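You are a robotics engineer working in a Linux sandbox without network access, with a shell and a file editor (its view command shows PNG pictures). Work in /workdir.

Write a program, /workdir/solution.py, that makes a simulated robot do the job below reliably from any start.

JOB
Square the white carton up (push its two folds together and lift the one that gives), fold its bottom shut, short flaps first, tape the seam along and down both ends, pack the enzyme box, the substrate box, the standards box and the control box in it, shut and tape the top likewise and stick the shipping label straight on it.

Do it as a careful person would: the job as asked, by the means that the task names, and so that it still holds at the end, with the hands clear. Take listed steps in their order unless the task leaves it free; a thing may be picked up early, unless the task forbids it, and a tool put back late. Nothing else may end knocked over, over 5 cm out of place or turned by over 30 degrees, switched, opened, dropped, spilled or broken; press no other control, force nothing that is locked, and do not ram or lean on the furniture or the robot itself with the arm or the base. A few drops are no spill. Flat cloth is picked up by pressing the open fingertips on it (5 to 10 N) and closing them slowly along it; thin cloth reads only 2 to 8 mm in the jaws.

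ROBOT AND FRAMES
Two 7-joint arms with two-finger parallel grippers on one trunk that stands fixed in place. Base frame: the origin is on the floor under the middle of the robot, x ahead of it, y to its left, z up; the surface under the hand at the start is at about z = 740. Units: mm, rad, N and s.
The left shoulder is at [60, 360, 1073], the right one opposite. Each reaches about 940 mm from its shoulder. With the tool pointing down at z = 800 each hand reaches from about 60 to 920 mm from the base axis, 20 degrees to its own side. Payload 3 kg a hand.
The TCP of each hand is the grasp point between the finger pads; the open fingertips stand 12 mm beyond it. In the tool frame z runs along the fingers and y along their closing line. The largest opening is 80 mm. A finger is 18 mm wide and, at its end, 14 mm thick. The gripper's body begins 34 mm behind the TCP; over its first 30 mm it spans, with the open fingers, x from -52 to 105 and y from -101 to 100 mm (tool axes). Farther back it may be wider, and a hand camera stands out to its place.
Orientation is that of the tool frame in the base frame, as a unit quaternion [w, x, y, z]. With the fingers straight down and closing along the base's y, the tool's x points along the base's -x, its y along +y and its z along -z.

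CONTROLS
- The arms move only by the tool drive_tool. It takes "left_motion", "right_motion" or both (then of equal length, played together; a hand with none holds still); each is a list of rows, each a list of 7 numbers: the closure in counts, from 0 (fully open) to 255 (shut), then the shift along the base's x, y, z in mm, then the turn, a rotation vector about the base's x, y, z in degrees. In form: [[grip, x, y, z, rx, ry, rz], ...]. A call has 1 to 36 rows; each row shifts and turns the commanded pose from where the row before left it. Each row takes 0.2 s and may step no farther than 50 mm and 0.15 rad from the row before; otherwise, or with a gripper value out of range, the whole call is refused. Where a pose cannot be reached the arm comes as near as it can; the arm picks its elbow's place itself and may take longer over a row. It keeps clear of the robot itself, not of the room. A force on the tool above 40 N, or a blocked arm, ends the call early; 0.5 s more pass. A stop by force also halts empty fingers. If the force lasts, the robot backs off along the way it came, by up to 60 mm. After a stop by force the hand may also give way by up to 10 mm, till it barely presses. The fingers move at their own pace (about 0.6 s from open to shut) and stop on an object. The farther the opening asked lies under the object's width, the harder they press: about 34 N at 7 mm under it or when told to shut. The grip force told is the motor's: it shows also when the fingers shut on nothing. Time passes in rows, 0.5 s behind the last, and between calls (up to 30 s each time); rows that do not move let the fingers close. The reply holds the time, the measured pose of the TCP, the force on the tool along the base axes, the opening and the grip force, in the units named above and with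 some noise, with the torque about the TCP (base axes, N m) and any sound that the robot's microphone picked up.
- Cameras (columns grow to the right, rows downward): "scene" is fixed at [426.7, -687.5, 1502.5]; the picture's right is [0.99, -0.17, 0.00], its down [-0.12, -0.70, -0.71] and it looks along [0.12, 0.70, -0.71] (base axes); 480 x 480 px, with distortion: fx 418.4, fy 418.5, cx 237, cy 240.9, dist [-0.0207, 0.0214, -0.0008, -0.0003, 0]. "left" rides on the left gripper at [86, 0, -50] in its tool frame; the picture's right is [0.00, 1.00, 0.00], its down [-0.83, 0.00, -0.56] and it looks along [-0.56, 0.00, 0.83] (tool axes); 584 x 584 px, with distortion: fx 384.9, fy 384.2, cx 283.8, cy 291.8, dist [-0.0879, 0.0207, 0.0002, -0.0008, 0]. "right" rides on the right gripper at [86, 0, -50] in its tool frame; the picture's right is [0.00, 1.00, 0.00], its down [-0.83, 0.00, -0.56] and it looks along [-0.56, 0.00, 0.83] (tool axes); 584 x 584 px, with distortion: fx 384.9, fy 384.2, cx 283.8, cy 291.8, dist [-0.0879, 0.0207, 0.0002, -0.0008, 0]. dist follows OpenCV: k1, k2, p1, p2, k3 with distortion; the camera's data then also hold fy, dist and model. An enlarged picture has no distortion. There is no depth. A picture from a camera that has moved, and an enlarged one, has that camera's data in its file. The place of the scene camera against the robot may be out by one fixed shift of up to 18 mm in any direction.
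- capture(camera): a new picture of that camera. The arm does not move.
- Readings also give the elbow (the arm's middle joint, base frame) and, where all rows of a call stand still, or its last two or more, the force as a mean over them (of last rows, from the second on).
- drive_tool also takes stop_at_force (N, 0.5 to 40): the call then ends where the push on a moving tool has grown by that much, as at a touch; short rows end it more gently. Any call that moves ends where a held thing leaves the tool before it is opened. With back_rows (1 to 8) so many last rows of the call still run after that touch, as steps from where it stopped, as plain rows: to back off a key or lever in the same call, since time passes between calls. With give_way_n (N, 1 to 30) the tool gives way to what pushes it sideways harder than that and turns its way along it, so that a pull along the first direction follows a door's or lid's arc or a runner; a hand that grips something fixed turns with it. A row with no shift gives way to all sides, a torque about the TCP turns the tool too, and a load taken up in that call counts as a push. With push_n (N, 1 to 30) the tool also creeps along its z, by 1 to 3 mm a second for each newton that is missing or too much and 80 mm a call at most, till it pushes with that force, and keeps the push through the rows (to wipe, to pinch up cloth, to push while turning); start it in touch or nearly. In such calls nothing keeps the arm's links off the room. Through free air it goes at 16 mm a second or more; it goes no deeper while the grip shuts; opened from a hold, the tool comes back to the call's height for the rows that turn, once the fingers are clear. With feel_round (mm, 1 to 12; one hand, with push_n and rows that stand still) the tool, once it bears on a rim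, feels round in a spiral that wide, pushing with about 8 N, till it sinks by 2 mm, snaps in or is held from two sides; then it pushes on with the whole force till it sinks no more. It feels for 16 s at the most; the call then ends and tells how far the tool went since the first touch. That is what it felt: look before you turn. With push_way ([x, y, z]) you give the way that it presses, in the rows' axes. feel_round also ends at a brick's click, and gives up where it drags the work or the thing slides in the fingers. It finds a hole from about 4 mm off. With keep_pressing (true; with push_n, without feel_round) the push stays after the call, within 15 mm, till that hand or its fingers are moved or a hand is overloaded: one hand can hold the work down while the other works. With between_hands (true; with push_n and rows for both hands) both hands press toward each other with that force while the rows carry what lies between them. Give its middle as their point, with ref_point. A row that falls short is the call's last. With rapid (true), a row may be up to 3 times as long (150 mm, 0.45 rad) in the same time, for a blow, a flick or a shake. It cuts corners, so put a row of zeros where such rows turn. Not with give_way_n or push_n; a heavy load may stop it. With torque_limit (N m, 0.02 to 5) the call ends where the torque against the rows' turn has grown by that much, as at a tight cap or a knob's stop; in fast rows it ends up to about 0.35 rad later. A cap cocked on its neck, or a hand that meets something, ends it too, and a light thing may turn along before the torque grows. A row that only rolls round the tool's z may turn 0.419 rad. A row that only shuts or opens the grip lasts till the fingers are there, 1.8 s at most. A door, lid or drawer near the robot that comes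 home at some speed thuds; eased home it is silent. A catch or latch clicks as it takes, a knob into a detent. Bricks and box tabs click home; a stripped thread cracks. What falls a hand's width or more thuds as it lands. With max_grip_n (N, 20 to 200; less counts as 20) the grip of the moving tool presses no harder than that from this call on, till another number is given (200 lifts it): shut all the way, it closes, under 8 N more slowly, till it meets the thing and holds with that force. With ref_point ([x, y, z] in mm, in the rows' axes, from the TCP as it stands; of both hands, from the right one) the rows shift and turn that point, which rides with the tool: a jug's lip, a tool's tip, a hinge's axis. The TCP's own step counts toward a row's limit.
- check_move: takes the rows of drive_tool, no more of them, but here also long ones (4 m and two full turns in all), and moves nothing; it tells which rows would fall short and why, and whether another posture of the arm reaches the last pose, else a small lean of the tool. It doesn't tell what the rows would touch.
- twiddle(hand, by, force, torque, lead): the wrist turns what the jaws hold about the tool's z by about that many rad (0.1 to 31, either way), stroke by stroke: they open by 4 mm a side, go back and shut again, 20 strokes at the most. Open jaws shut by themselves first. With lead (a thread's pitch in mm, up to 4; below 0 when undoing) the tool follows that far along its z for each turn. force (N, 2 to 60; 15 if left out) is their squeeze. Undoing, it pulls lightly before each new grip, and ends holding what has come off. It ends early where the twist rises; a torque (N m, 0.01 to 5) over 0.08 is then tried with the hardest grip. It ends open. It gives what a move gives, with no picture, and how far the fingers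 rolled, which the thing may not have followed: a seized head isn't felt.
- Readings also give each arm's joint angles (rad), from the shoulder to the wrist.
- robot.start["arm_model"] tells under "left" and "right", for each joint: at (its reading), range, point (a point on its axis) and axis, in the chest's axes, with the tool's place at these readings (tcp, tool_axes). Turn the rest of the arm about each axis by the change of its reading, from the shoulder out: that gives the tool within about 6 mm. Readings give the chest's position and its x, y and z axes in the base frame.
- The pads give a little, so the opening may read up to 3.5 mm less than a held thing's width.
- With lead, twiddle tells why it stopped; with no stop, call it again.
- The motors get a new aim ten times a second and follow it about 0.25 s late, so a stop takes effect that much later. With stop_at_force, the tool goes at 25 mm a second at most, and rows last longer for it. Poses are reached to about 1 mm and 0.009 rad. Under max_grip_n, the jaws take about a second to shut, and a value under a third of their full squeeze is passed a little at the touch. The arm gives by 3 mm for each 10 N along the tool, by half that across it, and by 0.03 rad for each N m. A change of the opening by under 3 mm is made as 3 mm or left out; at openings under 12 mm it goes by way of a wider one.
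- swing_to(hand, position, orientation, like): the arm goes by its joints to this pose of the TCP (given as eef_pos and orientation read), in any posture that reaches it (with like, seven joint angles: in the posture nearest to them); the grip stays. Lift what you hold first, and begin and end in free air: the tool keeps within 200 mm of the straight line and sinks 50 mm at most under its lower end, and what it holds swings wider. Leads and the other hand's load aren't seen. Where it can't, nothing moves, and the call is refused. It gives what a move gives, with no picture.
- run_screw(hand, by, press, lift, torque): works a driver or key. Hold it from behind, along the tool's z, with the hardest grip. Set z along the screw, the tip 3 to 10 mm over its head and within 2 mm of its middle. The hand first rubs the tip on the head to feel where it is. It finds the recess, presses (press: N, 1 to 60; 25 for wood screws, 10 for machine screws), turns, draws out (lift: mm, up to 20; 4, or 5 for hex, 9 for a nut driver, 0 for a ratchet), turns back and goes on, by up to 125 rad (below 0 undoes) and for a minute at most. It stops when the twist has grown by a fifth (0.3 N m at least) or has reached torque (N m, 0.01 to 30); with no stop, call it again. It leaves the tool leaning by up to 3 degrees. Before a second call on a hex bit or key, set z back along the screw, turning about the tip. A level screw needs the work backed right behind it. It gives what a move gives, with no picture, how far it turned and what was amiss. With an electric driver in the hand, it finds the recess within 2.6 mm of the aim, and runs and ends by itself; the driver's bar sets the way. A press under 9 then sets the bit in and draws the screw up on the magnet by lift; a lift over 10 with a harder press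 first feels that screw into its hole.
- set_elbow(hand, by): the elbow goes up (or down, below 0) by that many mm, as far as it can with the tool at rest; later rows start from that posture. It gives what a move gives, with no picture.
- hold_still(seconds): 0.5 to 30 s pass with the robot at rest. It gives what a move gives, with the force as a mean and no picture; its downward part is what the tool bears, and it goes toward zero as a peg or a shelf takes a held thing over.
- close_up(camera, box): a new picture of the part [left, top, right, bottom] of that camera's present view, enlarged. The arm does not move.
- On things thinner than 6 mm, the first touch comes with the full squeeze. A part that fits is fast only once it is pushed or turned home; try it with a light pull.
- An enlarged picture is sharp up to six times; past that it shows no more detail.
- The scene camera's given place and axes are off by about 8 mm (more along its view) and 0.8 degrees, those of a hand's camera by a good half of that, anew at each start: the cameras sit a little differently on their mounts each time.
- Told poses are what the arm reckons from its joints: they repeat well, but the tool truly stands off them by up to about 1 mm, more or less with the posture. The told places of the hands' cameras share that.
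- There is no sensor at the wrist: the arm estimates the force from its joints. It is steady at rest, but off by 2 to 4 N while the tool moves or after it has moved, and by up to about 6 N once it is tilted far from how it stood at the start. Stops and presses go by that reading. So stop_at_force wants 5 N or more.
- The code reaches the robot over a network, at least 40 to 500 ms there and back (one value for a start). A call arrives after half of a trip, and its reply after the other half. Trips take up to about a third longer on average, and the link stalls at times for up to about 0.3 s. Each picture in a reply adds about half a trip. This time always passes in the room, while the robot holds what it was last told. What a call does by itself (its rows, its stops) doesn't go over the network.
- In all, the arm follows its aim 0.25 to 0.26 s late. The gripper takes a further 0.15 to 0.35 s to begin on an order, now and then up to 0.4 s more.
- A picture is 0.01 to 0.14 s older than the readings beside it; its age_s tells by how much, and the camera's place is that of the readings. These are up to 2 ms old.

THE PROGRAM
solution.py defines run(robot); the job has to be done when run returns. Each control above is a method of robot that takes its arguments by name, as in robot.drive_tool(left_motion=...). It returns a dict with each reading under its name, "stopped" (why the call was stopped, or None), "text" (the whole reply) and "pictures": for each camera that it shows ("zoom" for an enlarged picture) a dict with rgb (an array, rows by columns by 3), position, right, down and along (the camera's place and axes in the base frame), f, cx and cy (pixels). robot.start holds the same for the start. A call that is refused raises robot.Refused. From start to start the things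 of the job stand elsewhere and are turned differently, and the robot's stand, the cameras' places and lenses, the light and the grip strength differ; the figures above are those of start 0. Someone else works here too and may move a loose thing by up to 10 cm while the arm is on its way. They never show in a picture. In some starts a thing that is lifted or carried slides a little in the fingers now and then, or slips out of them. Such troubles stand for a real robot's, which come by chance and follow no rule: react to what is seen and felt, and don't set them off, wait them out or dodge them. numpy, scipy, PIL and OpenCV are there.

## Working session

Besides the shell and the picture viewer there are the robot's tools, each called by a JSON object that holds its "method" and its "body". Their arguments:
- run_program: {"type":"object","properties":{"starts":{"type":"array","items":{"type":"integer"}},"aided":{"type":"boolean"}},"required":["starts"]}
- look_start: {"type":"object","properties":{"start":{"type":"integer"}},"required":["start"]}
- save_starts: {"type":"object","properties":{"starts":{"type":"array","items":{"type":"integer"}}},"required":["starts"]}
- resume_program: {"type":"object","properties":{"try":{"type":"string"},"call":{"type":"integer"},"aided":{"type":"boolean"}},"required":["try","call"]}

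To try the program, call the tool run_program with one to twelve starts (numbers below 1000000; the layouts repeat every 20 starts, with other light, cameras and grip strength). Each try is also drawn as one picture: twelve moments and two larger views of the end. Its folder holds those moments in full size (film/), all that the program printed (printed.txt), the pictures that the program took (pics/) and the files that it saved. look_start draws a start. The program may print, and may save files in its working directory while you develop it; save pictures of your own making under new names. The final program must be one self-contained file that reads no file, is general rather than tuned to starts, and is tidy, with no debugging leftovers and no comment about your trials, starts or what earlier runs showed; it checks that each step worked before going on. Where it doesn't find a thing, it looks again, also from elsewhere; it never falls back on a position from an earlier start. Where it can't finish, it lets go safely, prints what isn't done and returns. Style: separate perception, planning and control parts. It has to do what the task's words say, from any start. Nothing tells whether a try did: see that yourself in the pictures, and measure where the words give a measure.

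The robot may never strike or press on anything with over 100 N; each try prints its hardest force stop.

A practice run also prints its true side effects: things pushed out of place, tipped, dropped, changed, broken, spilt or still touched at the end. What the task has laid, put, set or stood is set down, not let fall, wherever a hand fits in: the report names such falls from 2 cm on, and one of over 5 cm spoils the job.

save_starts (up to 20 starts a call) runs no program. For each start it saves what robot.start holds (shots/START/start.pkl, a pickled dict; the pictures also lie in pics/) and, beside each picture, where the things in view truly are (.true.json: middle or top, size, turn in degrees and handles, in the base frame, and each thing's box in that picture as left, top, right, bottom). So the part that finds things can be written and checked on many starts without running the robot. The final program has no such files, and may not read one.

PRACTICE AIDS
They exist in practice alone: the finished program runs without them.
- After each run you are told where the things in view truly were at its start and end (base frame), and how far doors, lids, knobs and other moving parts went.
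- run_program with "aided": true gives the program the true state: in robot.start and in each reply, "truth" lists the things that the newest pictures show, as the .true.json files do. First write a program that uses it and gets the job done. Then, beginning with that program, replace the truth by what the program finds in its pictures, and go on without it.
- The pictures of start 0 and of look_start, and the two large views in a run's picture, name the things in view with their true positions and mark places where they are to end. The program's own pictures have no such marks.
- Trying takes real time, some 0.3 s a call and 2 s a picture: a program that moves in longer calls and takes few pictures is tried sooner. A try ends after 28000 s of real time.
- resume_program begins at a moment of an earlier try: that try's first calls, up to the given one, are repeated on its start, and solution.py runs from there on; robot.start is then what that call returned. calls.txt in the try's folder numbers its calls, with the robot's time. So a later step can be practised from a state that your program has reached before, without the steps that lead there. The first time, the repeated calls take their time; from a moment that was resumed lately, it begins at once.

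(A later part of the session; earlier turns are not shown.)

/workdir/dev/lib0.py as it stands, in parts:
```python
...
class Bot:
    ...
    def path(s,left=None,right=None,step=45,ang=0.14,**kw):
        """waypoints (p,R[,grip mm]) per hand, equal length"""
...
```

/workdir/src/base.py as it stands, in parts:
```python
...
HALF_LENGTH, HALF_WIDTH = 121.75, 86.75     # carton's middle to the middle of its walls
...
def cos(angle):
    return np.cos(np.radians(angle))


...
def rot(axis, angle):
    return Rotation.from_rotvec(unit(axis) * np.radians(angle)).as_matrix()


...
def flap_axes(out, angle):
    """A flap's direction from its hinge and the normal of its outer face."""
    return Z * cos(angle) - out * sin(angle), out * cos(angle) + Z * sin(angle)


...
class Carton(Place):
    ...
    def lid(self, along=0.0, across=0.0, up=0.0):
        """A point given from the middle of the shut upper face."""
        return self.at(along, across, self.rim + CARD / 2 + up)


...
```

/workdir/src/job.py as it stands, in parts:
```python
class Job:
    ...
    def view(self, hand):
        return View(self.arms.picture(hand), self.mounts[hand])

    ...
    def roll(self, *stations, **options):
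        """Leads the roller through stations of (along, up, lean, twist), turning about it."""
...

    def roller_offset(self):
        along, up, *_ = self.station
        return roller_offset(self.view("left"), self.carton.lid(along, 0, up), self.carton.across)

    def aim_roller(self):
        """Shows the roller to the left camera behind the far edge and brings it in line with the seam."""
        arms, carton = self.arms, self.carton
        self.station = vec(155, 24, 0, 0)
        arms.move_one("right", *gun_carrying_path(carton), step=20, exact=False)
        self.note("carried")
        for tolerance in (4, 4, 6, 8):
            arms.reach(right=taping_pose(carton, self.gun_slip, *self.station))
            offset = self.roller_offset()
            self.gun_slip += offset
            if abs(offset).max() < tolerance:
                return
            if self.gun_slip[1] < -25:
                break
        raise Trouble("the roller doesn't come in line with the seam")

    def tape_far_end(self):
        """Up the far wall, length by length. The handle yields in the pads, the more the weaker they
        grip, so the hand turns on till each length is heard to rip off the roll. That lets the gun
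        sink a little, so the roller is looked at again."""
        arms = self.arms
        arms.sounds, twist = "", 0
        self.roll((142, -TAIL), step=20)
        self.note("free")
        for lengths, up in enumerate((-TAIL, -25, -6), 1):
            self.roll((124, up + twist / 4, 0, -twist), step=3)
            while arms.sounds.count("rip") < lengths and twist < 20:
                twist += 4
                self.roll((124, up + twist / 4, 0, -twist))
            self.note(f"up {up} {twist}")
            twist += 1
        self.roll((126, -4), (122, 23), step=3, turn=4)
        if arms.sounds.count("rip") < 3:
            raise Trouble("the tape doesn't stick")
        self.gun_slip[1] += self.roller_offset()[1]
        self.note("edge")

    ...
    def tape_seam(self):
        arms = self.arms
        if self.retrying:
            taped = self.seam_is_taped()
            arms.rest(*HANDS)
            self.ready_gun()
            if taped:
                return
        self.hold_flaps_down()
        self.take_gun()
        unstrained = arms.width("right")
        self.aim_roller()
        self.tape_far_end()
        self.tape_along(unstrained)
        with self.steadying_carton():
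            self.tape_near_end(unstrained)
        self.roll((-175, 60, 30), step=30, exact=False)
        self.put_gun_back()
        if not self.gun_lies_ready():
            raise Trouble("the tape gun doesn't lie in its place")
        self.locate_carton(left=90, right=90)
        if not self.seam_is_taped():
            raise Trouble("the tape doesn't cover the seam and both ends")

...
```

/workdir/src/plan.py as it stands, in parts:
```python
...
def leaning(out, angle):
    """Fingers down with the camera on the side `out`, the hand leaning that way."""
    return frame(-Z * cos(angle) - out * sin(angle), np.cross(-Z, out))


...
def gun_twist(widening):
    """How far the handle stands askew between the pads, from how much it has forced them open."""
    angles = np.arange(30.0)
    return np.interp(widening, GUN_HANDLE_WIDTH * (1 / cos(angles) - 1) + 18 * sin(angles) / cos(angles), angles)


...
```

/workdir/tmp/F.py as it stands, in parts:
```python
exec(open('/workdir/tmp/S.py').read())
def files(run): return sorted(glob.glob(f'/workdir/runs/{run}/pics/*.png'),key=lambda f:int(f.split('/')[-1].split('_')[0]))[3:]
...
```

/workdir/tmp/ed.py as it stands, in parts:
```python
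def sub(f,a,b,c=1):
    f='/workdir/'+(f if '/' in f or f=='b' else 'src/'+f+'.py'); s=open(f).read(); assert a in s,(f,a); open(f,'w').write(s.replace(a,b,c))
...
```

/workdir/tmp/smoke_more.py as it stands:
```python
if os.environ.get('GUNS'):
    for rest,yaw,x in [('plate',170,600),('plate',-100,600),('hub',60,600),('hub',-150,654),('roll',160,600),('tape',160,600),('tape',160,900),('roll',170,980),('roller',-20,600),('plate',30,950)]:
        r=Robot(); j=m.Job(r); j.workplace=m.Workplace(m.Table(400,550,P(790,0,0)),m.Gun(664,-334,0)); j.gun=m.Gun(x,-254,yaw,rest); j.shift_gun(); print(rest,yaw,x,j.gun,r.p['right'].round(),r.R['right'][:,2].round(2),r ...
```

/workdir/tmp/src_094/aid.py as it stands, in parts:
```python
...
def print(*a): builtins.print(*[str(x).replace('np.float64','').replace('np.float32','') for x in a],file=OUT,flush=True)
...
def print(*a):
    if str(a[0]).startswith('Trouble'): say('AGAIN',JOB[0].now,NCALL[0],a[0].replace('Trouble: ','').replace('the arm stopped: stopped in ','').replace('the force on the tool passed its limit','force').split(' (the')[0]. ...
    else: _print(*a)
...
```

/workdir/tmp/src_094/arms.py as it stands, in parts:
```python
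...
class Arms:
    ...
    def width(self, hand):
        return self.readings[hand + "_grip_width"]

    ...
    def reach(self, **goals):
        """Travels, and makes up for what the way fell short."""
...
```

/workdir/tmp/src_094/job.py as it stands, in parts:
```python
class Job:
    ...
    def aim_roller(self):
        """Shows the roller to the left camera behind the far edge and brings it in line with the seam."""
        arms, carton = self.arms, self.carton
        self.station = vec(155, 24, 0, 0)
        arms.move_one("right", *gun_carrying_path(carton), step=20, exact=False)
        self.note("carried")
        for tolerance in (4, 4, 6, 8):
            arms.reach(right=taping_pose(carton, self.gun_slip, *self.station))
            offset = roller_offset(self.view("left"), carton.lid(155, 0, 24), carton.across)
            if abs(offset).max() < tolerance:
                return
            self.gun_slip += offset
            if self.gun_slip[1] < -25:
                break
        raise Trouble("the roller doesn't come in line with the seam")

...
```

```bash
cd /workdir; grep -n "^class Workplace" -A75 src/plan.py; grep -n "^def short_flap_pose" -B32 -A14 src/plan.py; grep -h -A3 "ready l" runs/*_start{2,22,42,62,82}/log.txt 2>/dev/null | grep ready | tail -12 | cut -c1-150
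```

```text
88:class Workplace:
89-    """Where on the table the steps are done, clear of the leaflet and of the gun."""
90-    table: Table
91-    gun: Gun
92-
93-    @property
94-    def free_from(self):
95-        return self.gun.at(*GUN_ROLL)[1] + GUN_ROLL_RADIUS
96-
97-    @property
98-    def standing(self):
99-        y, foot = max(self.free_from + 170, 60), self.table.leaflet_foot
100-        back = min(foot.at(0, y + aside - foot.y)[0] for aside in (-100, 30))
101-        return Place(max(self.table.front + 137, np.clip(back - 250, 460, 520)), y, 0)
102-
103-    def has_ready(self, gun):
104-        return gun.rest == "plate" and gun.near(self.gun, 35, 18)
105-
106-    def aside_from(self, gun):
107-        """Where the carton waits while a fallen gun is seen to."""
108-        y = max(self.free_from + 290, gun.to_base(vec(GUN_HANDLE_END, GUN_ROLL))[:, 1].max() + 230)
109-        return replace(self.standing, y=np.clip(y, self.standing.y + 50, self.table.left - 200))
110-
111-    @property
112-    def gun_spot(self):
113-        """Where there is then room to turn the gun."""
114-        return replace(self.gun, x=max(min(self.gun.x - 10, 560), self.table.front + 160), y=self.gun.y + 80)
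115-
116-    def has_room_at(self, point):
117-        """Whether the right hand can come down upright at this point."""
118-        ahead, aside, _ = self.table.leaflet_foot.to_own(point)
119-        return (level_distance(point, SHOULDER["right"]) < 740 and point[0] < self.table.front + 390
120-                and (ahead < -90 or abs(aside) > 315))
121-
122-    @property
123-    def lying(self):
124-        return Place(max(self.table.front + 140, 520), self.free_from + 382, 0)
125-
126-    @property
127-    def squared(self):
128-        return replace(self.lying, y=min(self.lying.y, self.standing.y))
129-
130-    @property
131-    def slots(self):
132-        """Where the boxes wait, clear of the work and turned as the packing hand needs them."""
133-        first = max(380, self.table.front + 50)
134-        return [Place(first + 84 * i, self.table.left - 52, 100) for i in range(len(BOX_SIZES))]
135-
136-
137-def footprint_gap(place, half_sizes, box):
138-    """The gap between a rectangle on the table and a box."""
139-    grid = np.linspace(-0.5, 0.5, 9)
140-    points = box.to_base([(u * box.size[0], v * box.size[1], 0) for u in grid for v in grid])
141-    beyond = np.abs(place.to_own(points)[:, :2]) - half_sizes
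142-    return np.min(np.linalg.norm(np.maximum(beyond, 0), axis=1) + np.minimum(beyond.max(1), 0))
143-
144-
145-def room_for(name, place, boxes):
146-    """The room left round a box and the fingers that hold it, were it put at this place."""
147-    length, width, _ = boxes[name].size
148-    return min((footprint_gap(place, half_sizes, box)
149-                for other, box in boxes.items() if other != name
150-                for half_sizes in ((length / 2, width / 2), (9, width / 2 + 24))), default=np.inf)
151-
152-
153-def next_parking_move(workplace, boxes):
154-    """The next box to move and where to; None once each lies in a slot."""
155-    def lies_in(box, slot):
156-        return box.near(slot, 8, 10, 180)
157-
158-    waiting = [n for n, b in boxes.items() if not any(lies_in(b, s) for s in workplace.slots)]
159-    if not waiting:
160-        return None
161-    waiting.sort(key=lambda name: -boxes[name].y)
162-    for name in waiting:
163-        free = [slot for slot in workplace.slots if room_for(name, slot, boxes) > 4]
334-        roll, turn = rot(tube.across, angle), rot(Z, share * (goal.yaw - tube.yaw - 90))
335-        rolled = edge - tube.along * 225 * sin(angle) + roll @ arm
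336-        path.append(Pose(middle + share * (goal.at(up=1) - middle) + turn @ (rolled - middle), turn @ roll @ R))
337-    return path
338-
339-
340-def spreading_pose(carton, side, angle, reach=68.0, gap=0.0):
341-    """Fingertips inside the long flap on this side (1 left, -1 right)."""
342-    out = carton.across * side
343-    direction, outer = flap_axes(out, angle)
344-    point = carton.at(0, side * HALF_WIDTH, carton.rim) + direction * reach - outer * (CARD / 2 + gap)
345-    return touching(point, leaning(out, 10), (8, 0, 9), 60)
346-
347-
348-def near_flap_opening_pose(carton, angle, reach=68.0, gap=0.0):
349-    """The back of the shut right hand's finger inside the near flap."""
350-    direction, outer = flap_axes(-carton.along, angle)
351-    R = leaning(-carton.across, 8)
352-    point = carton.at(-HALF_LENGTH, -15, carton.rim - CARD) + direction * reach - outer * (CARD / 2 + gap)
353-    return touching(point, R, (0, -14 * np.sign(R[:, 1] @ carton.along), PAD), 0)
354-
355-
356-def long_flap_pose(carton, side, along, angle, gap=0.0):
357-    """Fingertips outside the long flap on this side."""
358-    out = carton.across * side
359-    direction, outer = flap_axes(out, angle)
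360-    point = (carton.at(along, side * HALF_WIDTH, carton.rim) + outer * (CARD / 2 + gap)
361-             + direction * np.interp(angle, (-45, 90), (75, 52)))
362-    first_lean = 65 if carton.rim == RIM_BOTTOM_UP else 50
363-    return fingertips_on(point, outer, leaning(out, np.interp(angle, (-45, 60), (first_lean, 35))), 70)
364-
365-
366:def short_flap_pose(carton, end, angle, reach=50.0, gap=0.0):
367-    """The inner finger of an open hand outside the short flap at this end (1 far, -1 near)."""
368-    out = carton.along * end
369-    direction, outer = flap_axes(out, angle)
370-    R = leaning(carton.across * end, -8)
371-    inner = -np.sign(R[:, 1] @ out)
372-    hinge = carton.at(end * HALF_LENGTH, 0, carton.rim - CARD) + outer * (CARD / 2 + gap)
373-    if angle < 90:
374-        point = hinge + direction * (reach + 14) + outer * np.interp(angle, (0, 15), (5, 0))
375-        if angle < 0:       # the flap leans out, so its edge bears on the finger's back
376-            point = hinge + direction * FLAP + out * 5 + (reach + 14 - FLAP) * Z
377-        return touching(point, R, (-9, inner * 54, PAD), 80)
378-    reach = min(reach, 36 / max(-cos(angle), 1e-3))     # keeps the hand's body over the rim
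379-    return touching(hinge + direction * reach, R, (-9, inner * 40, PAD), 80)
380-
  119 ready l[-1  1  0]w79.6q0.1,1.0,0.7,0.7,-0.7,1.7,-1.0 r[0 2 0]w80.0q2.1,0.3,-1.3,1.9,0.2,1.2,-0.8 
  121 ready l[-3  2  1]w80.2q0.1,1.0,0.7,0.6,-0.7,1.7,-1.1 r[-1  0  0]w80.2q2.1,0.4,-1.3,1.9,0.3,1.2,-0.8 
  142 ready l[-4  1  1]w80.2q0.1,1.0,0.7,0.6,-0.7,1.7,-1.1 r[-2 -1  0]w80.2q2.1,0.4,-1.3,1.9,0.3,1.2,-0.8 
  163 ready l[-3  3  0]w80.2q0.1,1.0,0.7,0.7,-0.7,1.7,-1.0 r[0 0 1]w80.2q2.1,0.4,-1.3,1.9,0.3,1.2,-0.8 
  184 ready l[-3  1  2]w80.2q0.1,1.0,0.7,0.7,-0.7,1.7,-1.1 r[-1  0  1]w80.2q2.1,0.4,-1.3,1.9,0.3,1.2,-0.8 
  205 ready l[-2  2  0]w80.2q0.1,1.0,0.7,0.7,-0.7,1.7,-1.1 r[-1 -1  0]w80.2q2.1,0.4,-1.3,1.9,0.3,1.2,-0.8 
  121 ready l[-2  2  1]w80.2q0.2,1.0,0.7,0.6,-0.7,1.7,-1.1 r[-2 -1  2]w80.2q2.1,0.4,-1.3,1.9,0.3,1.2,-0.8 
  121 ready l[-2  2  1]w80.2q0.0,1.0,0.8,0.8,-0.8,1.7,-1.0 r[0 0 1]w80.2q2.1,0.4,-1.3,1.9,0.3,1.2,-0.8 
  118 ready l[0 2 0]w79.6q0.1,1.0,0.7,0.7,-0.7,1.7,-1.1 r[0 0 2]w80.0q2.1,0.4,-1.3,1.9,0.3,1.2,-0.8 
  414 ready l[0 1 0]w79.5q-0.1,1.1,1.0,1.0,-0.9,1.5,-0.9 r[0 0 2]w79.7q2.1,0.5,-1.1,2.1,0.4,1.0,-0.8 
  121 ready l[0 1 1]w79.7q0.1,1.0,0.7,0.7,-0.7,1.7,-1.0 r[ 1 -1  0]w79.9q2.1,0.4,-1.3,1.9,0.3,1.2,-0.8 
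  552 ready l[0 3 0]w79.4q-0.0,1.0,0.8,0.9,-0.8,1.5,-1.0 r[ 2  0 -1]w79.9q2.1,0.5,-1.1,2.1,0.4,1.0,-0.8 
```

```bash
cd /workdir; cat > tmp/e1.py <<'E'
import sys; sys.path.insert(0,'/workdir/tmp')
from ed import *
sub('job','''    def tape_far_end(self):
        """Up the far wall, length by length. The handle yields in the pads, the more the weaker they
        grip, so the hand turns on till each length is heard to rip off the roll. That lets the gun
        sink a little, so the roller is looked at again."""''','''    def tape_far_end(self, unstrained):
        """Up the far wall, length by length. The handle yields in the pads, the more the weaker they
        grip, so the hand turns on till each length is heard to rip off the roll. A handle that
        stands askew also sinks a little."""''')
sub('job','''            twist += 1
        self.roll((126, -4), (122, 23), step=3, turn=4)
''','''            twist += 1
        self.gun_slip[1] -= gun_twist(arms.width("right") - unstrained) / 2
        self.roll((126, -4), (122, 23), step=3, turn=4)
''')
sub('job','''        self.gun_slip[1] += self.roller_offset()[1]
''','')
sub('job','self.tape_far_end()','self.tape_far_end(unstrained)')
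sub('job','''    def roller_offset(self):
        along, up, *_ = self.station
        return roller_offset(self.view("left"), self.carton.lid(along, 0, up), self.carton.across)

''','')
sub('job','''            offset = self.roller_offset()
''','''            offset = roller_offset(self.view("left"), carton.lid(155, 0, 24), carton.across)
''')
sub('plan','''    """The inner finger of an open hand outside the short flap at this end (1 far, -1 near)."""
    out = carton.along * end
    direction, outer = flap_axes(out, angle)
    R = leaning(carton.across * end, -8)
''','''    """The inner finger of an open hand outside the short flap at this end (1 far, -1 near).
    Far out, the hand at first leans towards the robot, to spare its reach."""
    out = carton.along * end
    direction, outer = flap_axes(out, angle)
    sparing = np.interp(carton.x + end * HALF_LENGTH, (660, 720), (0, 10)) * np.interp(angle, (0, 45), (1, 0))
    R = rot(carton.across, -sparing) @ leaning(carton.across * end, -8)
''')
E
cat tmp/ed.py; python3 tmp/e1.py; diff tmp/src_094/job.py src/job.py | head -150; python3 -c "
import numpy as np
a=np.arange(30.);r=np.radians(a)
for w in (.5,.8,2.5,3.1): print(w,np.interp(w,22*(1/np.cos(r)-1)+18*np.tan(r),a))"
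```

```text
def sub(f,a,b,c=1):
    f='/workdir/'+(f if '/' in f or f=='b' else 'src/'+f+'.py'); s=open(f).read(); assert a in s,(f,a); open(f,'w').write(s.replace(a,b,c))
def redef(f,name,new):
    """replace the def/class `name` (at any indent) by new text"""
    import re
    f='/workdir/src/'+f+'.py'; L=open(f).read().split('\n')
    i=next(k for k,l in enumerate(L) if re.match(r'\s*(def|class) '+name+r'\b',l)); ind=len(L[i])-len(L[i].lstrip())
    j=i+1
    while j<len(L) and (not L[j].strip() or len(L[j])-len(L[j].lstrip())>ind): j+=1
    while not L[j-1].strip(): j-=1
    L[i:j]=new.strip('\n').split('\n'); open(f,'w').write('\n'.join(L))
398,399c398,399
<         if towing := gun_towing_path(stops):
<             self.lead_gun(nearer_hand(towing[0].p - 250 * towing[0].R[:, 2]), towing)
---
>         if towing := gun_towing(stops):
>             self.lead_gun(*towing)
483,484c483,486
<         """Goes deeper by the millimetre till the roller presses with this force; returns how deep."""
<         unloaded = self.arms.force("right")
---
>         """Goes deeper by the millimetre till the roller presses with this force, or as hard as the
>         pads can hold the handle straight; returns how deep."""
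>         arms = self.arms
>         unloaded, width = arms.force("right"), arms.width("right")
487c489
<             if (self.arms.force("right") - unloaded) @ normal > force:
---
>             if (arms.force("right") - unloaded) @ normal > force or arms.width("right") > width + 0.4:
511a514
>             self.gun_slip += offset
514d516
<             self.gun_slip += offset
519,526c521,526
<     def check_rips(self, least):
<         """The tape is heard to rip off the roll for each length that is laid."""
<         if self.arms.sounds.count("rip") < least:
<             raise Trouble("the tape doesn't stick")
< 
<     def tape_far_end(self):
<         """Up the far wall. The handle yields in the pads, so the hand keeps closing in."""
<         self.arms.sounds = ""
---
>     def tape_far_end(self, unstrained):
>         """Up the far wall, length by length. The handle yields in the pads, the more the weaker they
>         grip, so the hand turns on till each length is heard to rip off the roll. A handle that
>         stands askew also sinks a little."""
>         arms = self.arms
>         arms.sounds, twist = "", 0
529,532c529,539
<         self.roll((124, -TAIL), (118, -4), step=3)
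<         self.note("up")
<         self.check_rips(2)
<         self.roll((118, 17), step=3)
---
>         for lengths, up in enumerate((-TAIL, -25, -6), 1):
>             self.roll((124, up + twist / 4, 0, -twist), step=3)
>             while arms.sounds.count("rip") < lengths and twist < 20:
>                 twist += 4
>                 self.roll((124, up + twist / 4, 0, -twist))
>             self.note(f"up {up} {twist}")
>             twist += 1
>         self.gun_slip[1] -= gun_twist(arms.width("right") - unstrained) / 2
>         self.roll((126, -4), (122, 23), step=3, turn=4)
>         if arms.sounds.count("rip") < 3:
>             raise Trouble("the tape doesn't stick")
536c543
<         """Along the seam, the left hand moving out of the way once the tape holds the flaps."""
---
>         """Along the seam and over the near edge. The left hand makes way once the tape holds the flaps."""
538a546
>         arms.sounds = ""
544c552,553
<         self.check_rips(5)
---
>         if arms.sounds.count("rip") < 2:
>             raise Trouble("the tape doesn't stick")
548a558,573
>         self.roll((-130, 15, 5), (-139, 9, 25), (-142, 6, 80), step=4, turn=3)
>         arms.take_aim_from_readings("right")
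> 
>     @contextmanager
>     def steadying_carton(self):
>         """The left fingers bear on the lid, astride the tape."""
>         arms, carton = self.arms, self.carton
>         astride = press_pose(carton.lid(60), -carton.along, 0, 80)
>         try:
>             arms.move_one("left", shifted(astride, 30 * Z + 230 * carton.across), exact=False)
>             arms.reach(left=shifted(astride, 20 * Z))
>             arms.move_one("left", shifted(astride, -6 * Z), step=4)
>             yield
>         finally:
>             arms.shift("left", 20 * Z, step=5)
>             arms.shift("left", 40 * Z + 200 * carton.across, exact=False)
551c576
<         """Over the edge with the handle upright, down the wall with it level, and tilted to cut."""
---
>         """Down the wall with the handle level, and tilted to cut."""
553,558d577
<         self.roll((-130, 15, 5), (-139, 9, 25), (-142, 6, 80), step=4, turn=3)
<         arms.take_aim_from_readings("right")
<         astride_tape = press_pose(carton.lid(60), -carton.along, 0, 80)
<         arms.move_one("left", shifted(astride_tape, 30 * Z + 230 * carton.across), exact=False)
<         arms.reach(left=shifted(astride_tape, 20 * Z))
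<         arms.move_one("left", shifted(astride_tape, -6 * Z), step=4)
563a583
>         twist = gun_twist(arms.width("right") - unstrained)
569c589
<         for lean in range(44, 28, -3):
---
>         for lean in range(44, 22, -3):
595c615
<         self.tape_far_end()
---
>         self.tape_far_end(unstrained)
597,599c617,618
<         self.tape_near_end(unstrained)
<         arms.shift("left", 20 * Z, step=5)
<         arms.shift("left", 40 * Z + 200 * self.carton.across, exact=False)
---
>         with self.steadying_carton():
>             self.tape_near_end(unstrained)
0.5 1.5623745673973697
0.8 2.4766014676662027
2.5 7.33637510034056
3.1 8.93367099496744
```

```bash
cd /workdir; ./b && python3 tmp/smoke.py | tail -1
```

```text
smoke ok 561
```

{"method": "run_program", "body": {"starts": [202,205,207,208,221,222,223,226], "aided": true}}

```text
start 202: the program ran to its end; ended at 1544 s after 694 calls; force stops 0; side effects: none; picture: runs/100_start202/film.png
truly, at the start (base frame, mm): white carton middle [671.0, 225.0, 742.0], turned -87.0 degrees; enzyme box middle [654.0, 442.0, 758.0], turned 118.0 degrees; white carton inside top [626.0, 222.0, 828.0], turned -87.0 degrees; substrate box middle [657.0, 589.0, 759.0], turned 10.0 degrees; standards box middle [510.0, 508.0, 757.0], turned -178.0 degrees; control box middle [778.0, 455.0, 756.0], turned -38.0 degrees; shipping label middle [662.0, -315.0, 815.0], turned -112.0 degrees; white carton back bottom flap middle [587.0, 50.0, 752.0], turned to 0.0 degrees (shut 90.0, open 0.0); white carton left bottom flap middle [579.0, 255.0, 749.0], turned to 0.0 degrees (shut 90.0, open 0.0); white carton right bottom flap middle [592.0, 15.0, 745.0], turned to -0.0 degrees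 (shut 90.0, open 0.0); white carton front bottom flap middle [577.0, 220.0, 742.0], turned to 0.0 degrees (shut 90.0, open 0.0); white carton left wall middle [669.0, 260.0, 749.0], turned to 2.0 degrees (shut 90.0, open 0.0); white carton back wall middle [680.0, 55.0, 752.0], turned to 178.0 degrees (shut 90.0, open 0.0); blue tape gun middle [643.0, -131.0, 769.0], turned -3.0 degrees
truly, at the end (base frame, mm): white carton middle [588.0, 194.0, 792.0], turned 0.0 degrees; shipping label middle [595.0, 150.0, 845.0], turned -90.0 degrees; white carton front top flap middle [588.0, 151.0, 843.0], turned to 90.2 degrees (shut 90.0, open 0.0); label feeder middle [686.0, -325.0, 777.0], turned -111.0 degrees; white carton left top flap middle [512.0, 109.0, 839.0], turned to 89.9 degrees (shut 90.0, open 0.0); white carton left wall middle [469.0, 108.0, 792.0], turned to 87.8 degrees (shut 90.0, open 0.0); white carton right top flap middle [670.0, 106.0, 839.0], turned to 90.0 degrees (shut 90.0, open 0.0)
truly, parts that move: white carton back bottom flap turns from 90 (shut) to 0 (open) degrees: 0 at the start, -86.1 to 90.3 on the way, 90 at the end; white carton left bottom flap turns from 90 (shut) to 0 (open) degrees: 0 at the start, 0 to 152 on the way, 89.8 at the end; white carton right bottom flap turns from 90 (shut) to 0 (open) degrees: -0 at the start, -0 to 151.5 on the way, 89.8 at the end; white carton front bottom flap turns from 90 (shut) to 0 (open) degrees: 0 at the start, -86 to 90.3 on the way, 90 at the end; white carton left wall turns from 90 (shut) to 0 (open) degrees: 2 at the start, 2 to 135 on the way, 87.8 at the end; white carton back wall turns from 90 (shut) to 0 (open) degrees: 178 at the start, 45 to 178 on the way, 92.2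 at the end; white carton left top flap turns from 90 (shut) to 0 (open) degrees: 0 at the start, -36.1 to 120 on the way, 89.9 at the end; white carton front top flap turns from 90 (shut) to 0 (open) degrees: 0 at the start, -86 to 90.3 on the way, 90.2 at the end
AGAIN short2 420 the right hand fell 16 mm short.
AGAIN tape2 517 row 3 (right hand): the force on the tool changed by as much as was asked
  off 526 tape2 find_carton {'left': -7.4}
label [  3.4  42.9 105. ] 0.1 [844.0, 845.0]

start 205: the program ran to its end; ended at 1442 s after 616 calls; force stops 0; side effects: none; picture: runs/100_start205/film.png
truly, at the start (base frame, mm): white carton middle [469.0, 129.0, 742.0], turned -109.0 degrees; enzyme box middle [680.0, 248.0, 758.0], turned -166.0 degrees; white carton inside top [427.0, 143.0, 828.0], turned -109.0 degrees; substrate box middle [379.0, 399.0, 759.0], turned -33.0 degrees; standards box middle [643.0, -21.0, 757.0], turned 25.0 degrees; control box middle [550.0, 324.0, 756.0], turned 160.0 degrees; shipping label middle [451.0, -493.0, 815.0], turned -65.0 degrees; white carton back top flap middle [502.0, -62.0, 752.0], turned to 0.0 degrees (shut 90.0, open 0.0); white carton right top flap middle [487.0, -94.0, 745.0], turned to -0.0 degrees (shut 90.0, open 0.0); white carton left bottom flap middle [395.0, 191.0, 749.0], turned to 0.0 degrees (shut 90.0, open 0.0); white carton left wall middle [480.0, 162.0, 749.0], turned to 2.0 degrees (shut 90.0, open 0.0); white carton back wall middle [414.0, -32.0, 752.0], turned to 178.0 degrees (shut 90.0, open 0.0); white carton right wall middle [402.0, -65.0, 745.0], turned to 2.0 degrees (shut 90.0, open 0.0); blue tape gun middle [436.0, -294.0, 769.0], turned 8.0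 degrees; white carton front bottom flap middle [380.0, 159.0, 742.0], turned to 0.0 degrees (shut 90.0, open 0.0); white carton left top flap middle [565.0, 133.0, 749.0], turned to 0.0 degrees (shut 90.0, open 0.0)
truly, at the end (base frame, mm): white carton middle [405.0, 77.0, 792.0], turned 77.0 degrees; shipping label middle [448.0, 75.0, 845.0], turned -13.0 degrees; label feeder middle [474.0, -482.0, 777.0], turned -65.0 degrees; blue tape gun middle [438.0, -297.0, 769.0], turned 7.0 degrees; white carton right top flap middle [509.0, 137.0, 838.0], turned to 91.4 degrees (shut 90.0, open 0.0); white carton right wall middle [517.0, 179.0, 792.0], turned to 87.7 degrees (shut 90.0, open 0.0); white carton front top flap middle [447.0, 67.0, 843.0], turned to 90.3 degrees (shut 90.0, open 0.0); white carton back top flap middle [533.0, 54.0, 843.0], turned to 90.1 degrees (shut 90.0, open 0.0)
truly, parts that move: white carton back top flap turns from 90 (shut) to 0 (open) degrees: 0 at the start, -86 to 90.3 on the way, 90.1 at the end; white carton right top flap turns from 90 (shut) to 0 (open) degrees: -0 at the start, -0.1 to 152.5 on the way, 91.4 at the end; white carton left bottom flap turns from 90 (shut) to 0 (open) degrees: 0 at the start, 0 to 150.9 on the way, 89.7 at the end; white carton left wall turns from 90 (shut) to 0 (open) degrees: 2 at the start, 2 to 135 on the way, 87.7 at the end; white carton back wall turns from 90 (shut) to 0 (open) degrees: 178 at the start, 45 to 178 on the way, 92.3 at the end; white carton right wall turns from 90 (shut) to 0 (open) degrees: 2 at the start, 2 to 135 on the way, 87.7 at the end; white carton front bottom flap turns from 90 (shut) to 0 (open) degrees: 0 at the start, -85.8 to 90.3 on the way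, 90 at the end; white carton left top flap turns from 90 (shut) to 0 (open) degrees: 0 at the start, -36.5 to 121.7 on the way, 90 at the end
AGAIN park 45 the enzyme box isn't in the fingers.
  off 477 tape2 find_carton {'x': -4.6}
label [  7.2  43.4 105. ] -0.2 [844.0, 845.0]

start 207: the program ran to its end; ended at 1321 s after 592 calls; force stops 0; side effects: none; picture: runs/100_start207/film.png
truly, at the start (base frame, mm): white carton middle [389.0, 288.0, 742.0], turned -55.0 degrees; enzyme box middle [615.0, 343.0, 758.0], turned 159.0 degrees; white carton inside top [352.0, 263.0, 828.0], turned -55.0 degrees; substrate box middle [471.0, 537.0, 759.0], turned -115.0 degrees; standards box middle [368.0, 502.0, 757.0], turned -23.0 degrees; control box middle [667.0, 467.0, 756.0], turned -80.0 degrees; leaflet middle [809.0, 53.0, 873.0], turned -91.0 degrees; white carton right top flap middle [581.0, 173.0, 745.0], turned to -0.0 degrees (shut 90.0, open 0.0); white carton right wall middle [507.0, 121.0, 745.0], turned to 2.0 degrees (shut 90.0, open 0.0); white carton back top flap middle [563.0, 204.0, 752.0], turned to 0.0 degrees (shut 90.0, open 0.0); white carton back wall middle [487.0, 150.0, 752.0], turned to 178.0 degrees (shut 90.0, open 0.0); white carton left top flap middle [442.0, 369.0, 749.0], turned to 0.0 degrees (shut 90.0, open 0.0); white carton back bottom flap middle [410.0, 95.0, 752.0], turned to 0.0 degrees (shut 90.0, open 0.0); blue tape gun middle [482.0, -205.0, 769.0], turned 6.0 degrees; white carton front top flap middle [465.0, 342.0, 742.0], turned to 0.0 degrees (shut 90.0, open 0.0); white carton left wall middle [369.0, 317.0, 749.0], turned to 2.0 degrees (shut 90.0, open 0.0)
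truly, at the end (base frame, mm): white carton middle [460.0, 152.0, 792.0], turned -2.0 degrees; shipping label middle [466.0, 108.0, 845.0], turned -92.0 degrees; label feeder middle [459.0, -418.0, 777.0], turned -112.0 degrees; blue tape gun middle [482.0, -208.0, 769.0], turned 5.0 degrees; white carton front top flap middle [459.0, 109.0, 843.0], turned to 90.3 degrees (shut 90.0, open 0.0); white carton left top flap middle [382.0, 69.0, 839.0], turned to 90.0 degrees (shut 90.0, open 0.0); white carton right top flap middle [539.0, 61.0, 839.0], turned to 90.1 degrees (shut 90.0, open 0.0)
truly, parts that move: white carton right top flap turns from 90 (shut) to 0 (open) degrees: -0 at the start, -0 to 150.5 on the way, 90.1 at the end; white carton right wall turns from 90 (shut) to 0 (open) degrees: 2 at the start, 2 to 134.9 on the way, 87.8 at the end; white carton back top flap turns from 90 (shut) to 0 (open) degrees: 0 at the start, -86.6 to 90.3 on the way, 90.1 at the end; white carton back wall turns from 90 (shut) to 0 (open) degrees: 178 at the start, 45.1 to 178 on the way, 92.2 at the end; white carton left top flap turns from 90 (shut) to 0 (open) degrees: 0 at the start, -36.8 to 121.6 on the way, 90 at the end; white carton back bottom flap turns from 90 (shut) to 0 (open) degrees: 0 at the start, -85.9 to 90.3 on the way, 90 at the end; white carton front top flap turns from 90 (shut) to 0 (open) degrees: 0 at the start, -87 to 90.3 on the way, 90.3 at the end; white carton left wall turns from 90 (shut) to 0 (open) degrees: 2 at the start, 2 to 134.9 on the way, 87.8 at the end
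label [  5.2  43.  105. ] -0.3 [844.0, 845.0]

start 208: the program ran to its end; ended at 1458 s after 630 calls; force stops 0; side effects: none; picture: runs/100_start208/film.png
truly, at the start (base frame, mm): white carton middle [549.0, 169.0, 742.0], turned -88.0 degrees; enzyme box middle [541.0, 351.0, 758.0], turned 47.0 degrees; white carton inside top [504.0, 167.0, 828.0], turned -88.0 degrees; substrate box middle [496.0, 455.0, 759.0], turned 40.0 degrees; standards box middle [762.0, 314.0, 757.0], turned 15.0 degrees; control box middle [636.0, 380.0, 756.0], turned -39.0 degrees; shipping label middle [669.0, -355.0, 815.0], turned -88.0 degrees; white carton back bottom flap middle [462.0, -5.0, 752.0], turned to 0.0 degrees (shut 90.0, open 0.0); white carton right bottom flap middle [467.0, -40.0, 745.0], turned to -0.0 degrees (shut 90.0, open 0.0); white carton back wall middle [555.0, -1.0, 752.0], turned to 178.0 degrees (shut 90.0, open 0.0); white carton right wall middle [557.0, -36.0, 745.0], turned to 2.0 degrees (shut 90.0, open 0.0); white carton back top flap middle [649.0, 3.0, 752.0], turned to 0.0 degrees (shut 90.0, open 0.0); blue tape gun middle [612.0, -184.0, 769.0], turned -6.0 degrees; white carton front bottom flap middle [455.0, 165.0, 742.0], turned to 0.0 degrees (shut 90.0, open 0.0); white carton left bottom flap middle [457.0, 200.0, 749.0], turned to 0.0 degrees (shut 90.0, open 0.0); white carton left wall middle [547.0, 204.0, 749.0], turned to 2.0 degrees (shut 90.0, open 0.0)
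truly, at the end (base frame, mm): white carton middle [540.0, 152.0, 792.0], turned -1.0 degrees; shipping label middle [545.0, 109.0, 845.0], turned -91.0 degrees; label feeder middle [695.0, -354.0, 777.0], turned -88.0 degrees; white carton front top flap middle [539.0, 109.0, 843.0], turned to 90.2 degrees (shut 90.0, open 0.0); blue tape gun middle [614.0, -186.0, 769.0], turned -7.0 degrees; white carton left top flap middle [462.0, 69.0, 839.0], turned to 90.0 degrees (shut 90.0, open 0.0)
truly, parts that move: white carton back bottom flap turns from 90 (shut) to 0 (open) degrees: 0 at the start, -85.8 to 90.3 on the way, 90 at the end; white carton right bottom flap turns from 90 (shut) to 0 (open) degrees: -0 at the start, -0 to 151.2 on the way, 89.8 at the end; white carton back wall turns from 90 (shut) to 0 (open) degrees: 178 at the start, 45.2 to 178 on the way, 92.2 at the end; white carton right wall turns from 90 (shut) to 0 (open) degrees: 2 at the start, 2 to 134.8 on the way, 87.8 at the end; white carton back top flap turns from 90 (shut) to 0 (open) degrees: 0 at the start, -86.1 to 90.3 on the way, 90.1 at the end; white carton front bottom flap turns from 90 (shut) to 0 (open) degrees: 0 at the start, -86.3 to 90.3 on the way, 90 at the end; white carton left bottom flap turns from 90 (shut) to 0 (open) degrees: 0 at the start, 0 to 151.1 on the way, 89.8 at the end; white carton left wall turns from 90 (shut) to 0 (open) degrees: 2 at the start, 2 to 134.8 on the way, 87.8 at the end
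AGAIN park 36 the control box isn't in the fingers.
AGAIN tape2 483 row 9 (right hand): the held thing left the tool
label [  3.   44.1 105. ] 0.3 [844.0, 845.0]

start 221: the program ran to its end; ended at 1329 s after 594 calls; force stops 0; side effects: none; picture: runs/100_start221/film.png
truly, at the start (base frame, mm): white carton middle [468.0, 221.0, 742.0], turned -98.0 degrees; enzyme box middle [671.0, 436.0, 758.0], turned 124.0 degrees; white carton inside top [424.0, 227.0, 828.0], turned -98.0 degrees; substrate box middle [463.0, 581.0, 759.0], turned 0.0 degrees; standards box middle [654.0, 558.0, 757.0], turned 118.0 degrees; control box middle [480.0, 407.0, 756.0], turned 175.0 degrees; shipping label middle [565.0, -347.0, 815.0], turned -78.0 degrees; white carton back wall middle [445.0, 52.0, 752.0], turned to 178.0 degrees (shut 90.0, open 0.0); white carton back top flap middle [538.0, 39.0, 752.0], turned to 0.0 degrees (shut 90.0, open 0.0); white carton back bottom flap middle [352.0, 65.0, 752.0], turned to 0.0 degrees (shut 90.0, open 0.0); blue tape gun middle [486.0, -157.0, 769.0], turned -5.0 degrees; white carton left wall middle [473.0, 255.0, 749.0], turned to 2.0 degrees (shut 90.0, open 0.0); white carton left bottom flap middle [383.0, 268.0, 749.0], turned to 0.0 degrees (shut 90.0, open 0.0); white carton front top flap middle [561.0, 208.0, 742.0], turned to 0.0 degrees (shut 90.0, open 0.0); white carton left top flap middle [562.0, 243.0, 749.0], turned to 0.0 degrees (shut 90.0, open 0.0); white carton front bottom flap middle [375.0, 233.0, 742.0], turned to 0.0 degrees (shut 90.0, open 0.0)
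truly, at the end (base frame, mm): white carton middle [373.0, 90.0, 792.0], turned 78.0 degrees; shipping label middle [419.0, 91.0, 845.0], turned -13.0 degrees; label feeder middle [589.0, -341.0, 777.0], turned -78.0 degrees; white carton right top flap middle [477.0, 151.0, 839.0], turned to 90.4 degrees (shut 90.0, open 0.0); white carton right wall middle [485.0, 194.0, 792.0], turned to 87.8 degrees (shut 90.0, open 0.0); blue tape gun middle [487.0, -160.0, 769.0], turned -6.0 degrees; white carton front top flap middle [416.0, 80.0, 843.0], turned to 90.3 degrees (shut 90.0, open 0.0); white carton back top flap middle [502.0, 68.0, 843.0], turned to 90.1 degrees (shut 90.0, open 0.0)
truly, parts that move: white carton back wall turns from 90 (shut) to 0 (open) degrees: 178 at the start, 45.1 to 178 on the way, 92.2 at the end; white carton back top flap turns from 90 (shut) to 0 (open) degrees: 0 at the start, -86.8 to 90.3 on the way, 90.1 at the end; white carton back bottom flap turns from 90 (shut) to 0 (open) degrees: 0 at the start, -86.3 to 90.3 on the way, 90 at the end; white carton left wall turns from 90 (shut) to 0 (open) degrees: 2 at the start, 2 to 134.9 on the way, 87.8 at the end; white carton left bottom flap turns from 90 (shut) to 0 (open) degrees: 0 at the start, 0 to 151.3 on the way, 89.7 at the end; white carton front top flap turns from 90 (shut) to 0 (open) degrees: 0 at the start, -87 to 90.3 on the way, 90.3 at the end; white carton left top flap turns from 90 (shut) to 0 (open) degrees: 0 at the start, -36.3 to 120.9 on the way, 90 at the end; white carton front bottom flap turns from 90 (shut) to 0 (open) degrees: 0 at the start, -86.6 to 90.3 on the way, 90 at the end
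label [  8.9  42.8 105. ] -0.6 [844.0, 845.0]

start 222: the program ran to its end; ended at 1585 s after 735 calls; force stops 0; side effects: none; picture: runs/100_start222/film.png
truly, at the start (base frame, mm): white carton middle [671.0, 225.0, 742.0], turned -87.0 degrees; enzyme box middle [654.0, 442.0, 758.0], turned 118.0 degrees; white carton inside top [626.0, 222.0, 828.0], turned -87.0 degrees; substrate box middle [657.0, 589.0, 759.0], turned 10.0 degrees; standards box middle [510.0, 508.0, 757.0], turned -178.0 degrees; control box middle [778.0, 455.0, 756.0], turned -38.0 degrees; shipping label middle [662.0, -315.0, 815.0], turned -112.0 degrees; white carton back bottom flap middle [587.0, 50.0, 752.0], turned to 0.0 degrees (shut 90.0, open 0.0); white carton right bottom flap middle [592.0, 15.0, 745.0], turned to -0.0 degrees (shut 90.0, open 0.0); white carton back wall middle [680.0, 55.0, 752.0], turned to 178.0 degrees (shut 90.0, open 0.0); white carton front bottom flap middle [577.0, 220.0, 742.0], turned to 0.0 degrees (shut 90.0, open 0.0); blue tape gun middle [643.0, -131.0, 769.0], turned -3.0 degrees; white carton left bottom flap middle [579.0, 255.0, 749.0], turned to 0.0 degrees (shut 90.0, open 0.0); white carton left wall middle [669.0, 260.0, 749.0], turned to 2.0 degrees (shut 90.0, open 0.0); white carton back top flap middle [774.0, 61.0, 752.0], turned to 0.0 degrees (shut 90.0, open 0.0); white carton front top flap middle [764.0, 230.0, 742.0], turned to 0.0 degrees (shut 90.0, open 0.0)
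truly, at the end (base frame, mm): white carton middle [585.0, 194.0, 792.0], turned -1.0 degrees; shipping label middle [596.0, 149.0, 845.0], turned -91.0 degrees; label feeder middle [686.0, -325.0, 777.0], turned -112.0 degrees; white carton front top flap middle [584.0, 150.0, 843.0], turned to 90.2 degrees (shut 90.0, open 0.0); white carton left top flap middle [507.0, 110.0, 839.0], turned to 90.0 degrees (shut 90.0, open 0.0); white carton left wall middle [464.0, 110.0, 792.0], turned to 87.8 degrees (shut 90.0, open 0.0); white carton right top flap middle [665.0, 103.0, 838.0], turned to 91.6 degrees (shut 90.0, open 0.0)
truly, parts that move: white carton back bottom flap turns from 90 (shut) to 0 (open) degrees: 0 at the start, -86.2 to 90.3 on the way, 90 at the end; white carton right bottom flap turns from 90 (shut) to 0 (open) degrees: -0 at the start, -0 to 151.4 on the way, 89.9 at the end; white carton back wall turns from 90 (shut) to 0 (open) degrees: 178 at the start, 45 to 178 on the way, 92.2 at the end; white carton front bottom flap turns from 90 (shut) to 0 (open) degrees: 0 at the start, -86.4 to 90.3 on the way, 90 at the end; white carton left bottom flap turns from 90 (shut) to 0 (open) degrees: 0 at the start, 0 to 153.7 on the way, 89.7 at the end; white carton left wall turns from 90 (shut) to 0 (open) degrees: 2 at the start, 2 to 135 on the way, 87.8 at the end; white carton back top flap turns from 90 (shut) to 0 (open) degrees: 0 at the start, -86.1 to 90.3 on the way, 90.1 at the end; white carton front top flap turns from 90 (shut) to 0 (open) degrees: 0 at the start, -86.4 to 90.3 on the way, 90.2 at the end
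AGAIN park 54 the enzyme box isn't in the fingers.
  off 81 flat find_tube {'y': 4.1}
AGAIN substrate 337 row 5 (left hand): the held thing left the tool
AGAIN control 471 row 6 (left hand): the held thing left the tool
AGAIN control 514 row 11 (left hand): the held thing left the tool
label [ 10.2  41.9 105. ] 0.3 [844.0, 846.0]

start 223: the program ran to its end; ended at 1484 s after 608 calls; force stops 0; side effects: none; picture: runs/100_start223/film.png
truly, at the start (base frame, mm): white carton middle [470.0, 62.0, 742.0], turned -87.0 degrees; enzyme box middle [389.0, 265.0, 758.0], turned 73.0 degrees; white carton inside top [426.0, 60.0, 828.0], turned -87.0 degrees; substrate box middle [482.0, 383.0, 759.0], turned -27.0 degrees; standards box middle [707.0, 86.0, 757.0], turned 11.0 degrees; control box middle [572.0, 250.0, 756.0], turned -13.0 degrees; shipping label middle [406.0, -495.0, 815.0], turned -89.0 degrees; white carton back top flap middle [572.0, -103.0, 752.0], turned to 0.0 degrees (shut 90.0, open 0.0); white carton right top flap middle [570.0, -138.0, 745.0], turned to -0.0 degrees (shut 90.0, open 0.0); blue tape gun middle [567.0, -292.0, 769.0], turned 1.0 degrees; white carton back wall middle [478.0, -107.0, 752.0], turned to 178.0 degrees (shut 90.0, open 0.0); white carton right wall middle [480.0, -143.0, 745.0], turned to 2.0 degrees (shut 90.0, open 0.0); leaflet middle [902.0, -35.0, 873.0], turned -89.0 degrees; white carton front top flap middle [564.0, 67.0, 742.0], turned to 0.0 degrees (shut 90.0, open 0.0); white carton left wall middle [469.0, 97.0, 749.0], turned to 2.0 degrees (shut 90.0, open 0.0); white carton left top flap middle [559.0, 102.0, 749.0], turned to 0.0 degrees (shut 90.0, open 0.0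)
truly, at the end (base frame, mm): white carton middle [435.0, 74.0, 792.0], turned 77.0 degrees; shipping label middle [481.0, 72.0, 845.0], turned -13.0 degrees; label feeder middle [431.0, -495.0, 777.0], turned -89.0 degrees; blue tape gun middle [571.0, -293.0, 769.0], turned 0.0 degrees; white carton right top flap middle [540.0, 134.0, 838.0], turned to 91.4 degrees (shut 90.0, open 0.0); white carton right wall middle [548.0, 177.0, 792.0], turned to 87.8 degrees (shut 90.0, open 0.0); white carton front top flap middle [478.0, 65.0, 843.0], turned to 90.3 degrees (shut 90.0, open 0.0)
truly, parts that move: white carton back top flap turns from 90 (shut) to 0 (open) degrees: 0 at the start, -87 to 90.3 on the way, 90.1 at the end; white carton right top flap turns from 90 (shut) to 0 (open) degrees: -0 at the start, -0.3 to 152.3 on the way, 91.4 at the end; white carton back wall turns from 90 (shut) to 0 (open) degrees: 178 at the start, 45 to 178 on the way, 92.2 at the end; white carton right wall turns from 90 (shut) to 0 (open) degrees: 2 at the start, 2 to 135 on the way, 87.8 at the end; white carton front top flap turns from 90 (shut) to 0 (open) degrees: 0 at the start, -86.4 to 90.3 on the way, 90.3 at the end; white carton left wall turns from 90 (shut) to 0 (open) degrees: 2 at the start, 2 to 135 on the way, 87.8 at the end; white carton left top flap turns from 90 (shut) to 0 (open) degrees: 0 at the start, -36.6 to 121.8 on the way, 90 at the end; white carton left bottom flap turns from 90 (shut) to 0 (open) degrees: 0 at the start, 0 to 152.4 on the way, 89.8 at the end
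AGAIN park 33 row 2 (left hand): the force on the tool changed by as much as was asked
AGAIN enzyme 269 swing_to was refused: it found no way there
label [  3.1  42.6 105. ] 0.0 [844.0, 845.0]

start 226: the program ran to its end; ended at 1433 s after 587 calls; force stops 0; side effects: none; picture: runs/100_start226/film.png
truly, at the start (base frame, mm): white carton middle [500.0, 198.0, 742.0], turned -77.0 degrees; enzyme box middle [595.0, 534.0, 758.0], turned 47.0 degrees; white carton inside top [456.0, 188.0, 828.0], turned -77.0 degrees; substrate box middle [492.0, 524.0, 759.0], turned -122.0 degrees; standards box middle [395.0, 387.0, 757.0], turned 135.0 degrees; control box middle [741.0, 443.0, 756.0], turned -145.0 degrees; shipping label middle [635.0, -341.0, 815.0], turned -66.0 degrees; white carton back top flap middle [630.0, 54.0, 752.0], turned to 0.0 degrees (shut 90.0, open 0.0); white carton back wall middle [539.0, 33.0, 752.0], turned to 178.0 degrees (shut 90.0, open 0.0); white carton back bottom flap middle [448.0, 11.0, 752.0], turned to 0.0 degrees (shut 90.0, open 0.0); blue tape gun middle [540.0, -142.0, 769.0], turned -6.0 degrees; leaflet middle [863.0, 109.0, 873.0], turned -100.0 degrees; white carton front top flap middle [591.0, 220.0, 742.0], turned to 0.0 degrees (shut 90.0, open 0.0); white carton left top flap middle [579.0, 253.0, 749.0], turned to 0.0 degrees (shut 90.0, open 0.0); white carton left wall middle [492.0, 232.0, 749.0], turned to 2.0 degrees (shut 90.0, open 0.0); white carton front bottom flap middle [409.0, 176.0, 742.0], turned to 0.0 degrees (shut 90.0, open 0.0)
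truly, at the end (base frame, mm): white carton middle [409.0, 102.0, 792.0], turned 78.0 degrees; shipping label middle [455.0, 102.0, 845.0], turned -12.0 degrees; white carton right top flap middle [512.0, 163.0, 838.0], turned to 90.9 degrees (shut 90.0, open 0.0); white carton right wall middle [520.0, 206.0, 792.0], turned to 87.8 degrees (shut 90.0, open 0.0); label feeder middle [659.0, -330.0, 777.0], turned -66.0 degrees; white carton front top flap middle [451.0, 93.0, 843.0], turned to 90.2 degrees (shut 90.0, open 0.0); white carton back top flap middle [537.0, 81.0, 843.0], turned to 90.1 degrees (shut 90.0, open 0.0); blue tape gun middle [541.0, -145.0, 769.0], turned -8.0 degrees
truly, parts that move: white carton back top flap turns from 90 (shut) to 0 (open) degrees: 0 at the start, -86.6 to 90.3 on the way, 90.1 at the end; white carton back wall turns from 90 (shut) to 0 (open) degrees: 178 at the start, 45.2 to 178 on the way, 92.2 at the end; white carton back bottom flap turns from 90 (shut) to 0 (open) degrees: 0 at the start, -85.6 to 90.3 on the way, 90 at the end; white carton front top flap turns from 90 (shut) to 0 (open) degrees: 0 at the start, -86.6 to 90.3 on the way, 90.2 at the end; white carton left top flap turns from 90 (shut) to 0 (open) degrees: 0 at the start, -36.1 to 120.7 on the way, 90 at the end; white carton left wall turns from 90 (shut) to 0 (open) degrees: 2 at the start, 2 to 134.8 on the way, 87.8 at the end; white carton front bottom flap turns from 90 (shut) to 0 (open) degrees: 0 at the start, -85.7 to 90.3 on the way, 90 at the end; white carton left bottom flap turns from 90 (shut) to 0 (open) degrees: 0 at the start, 0 to 153.1 on the way, 89.7 at the end
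label [  8.4  41.5 105. ] 0.2 [844.0, 845.0]
```

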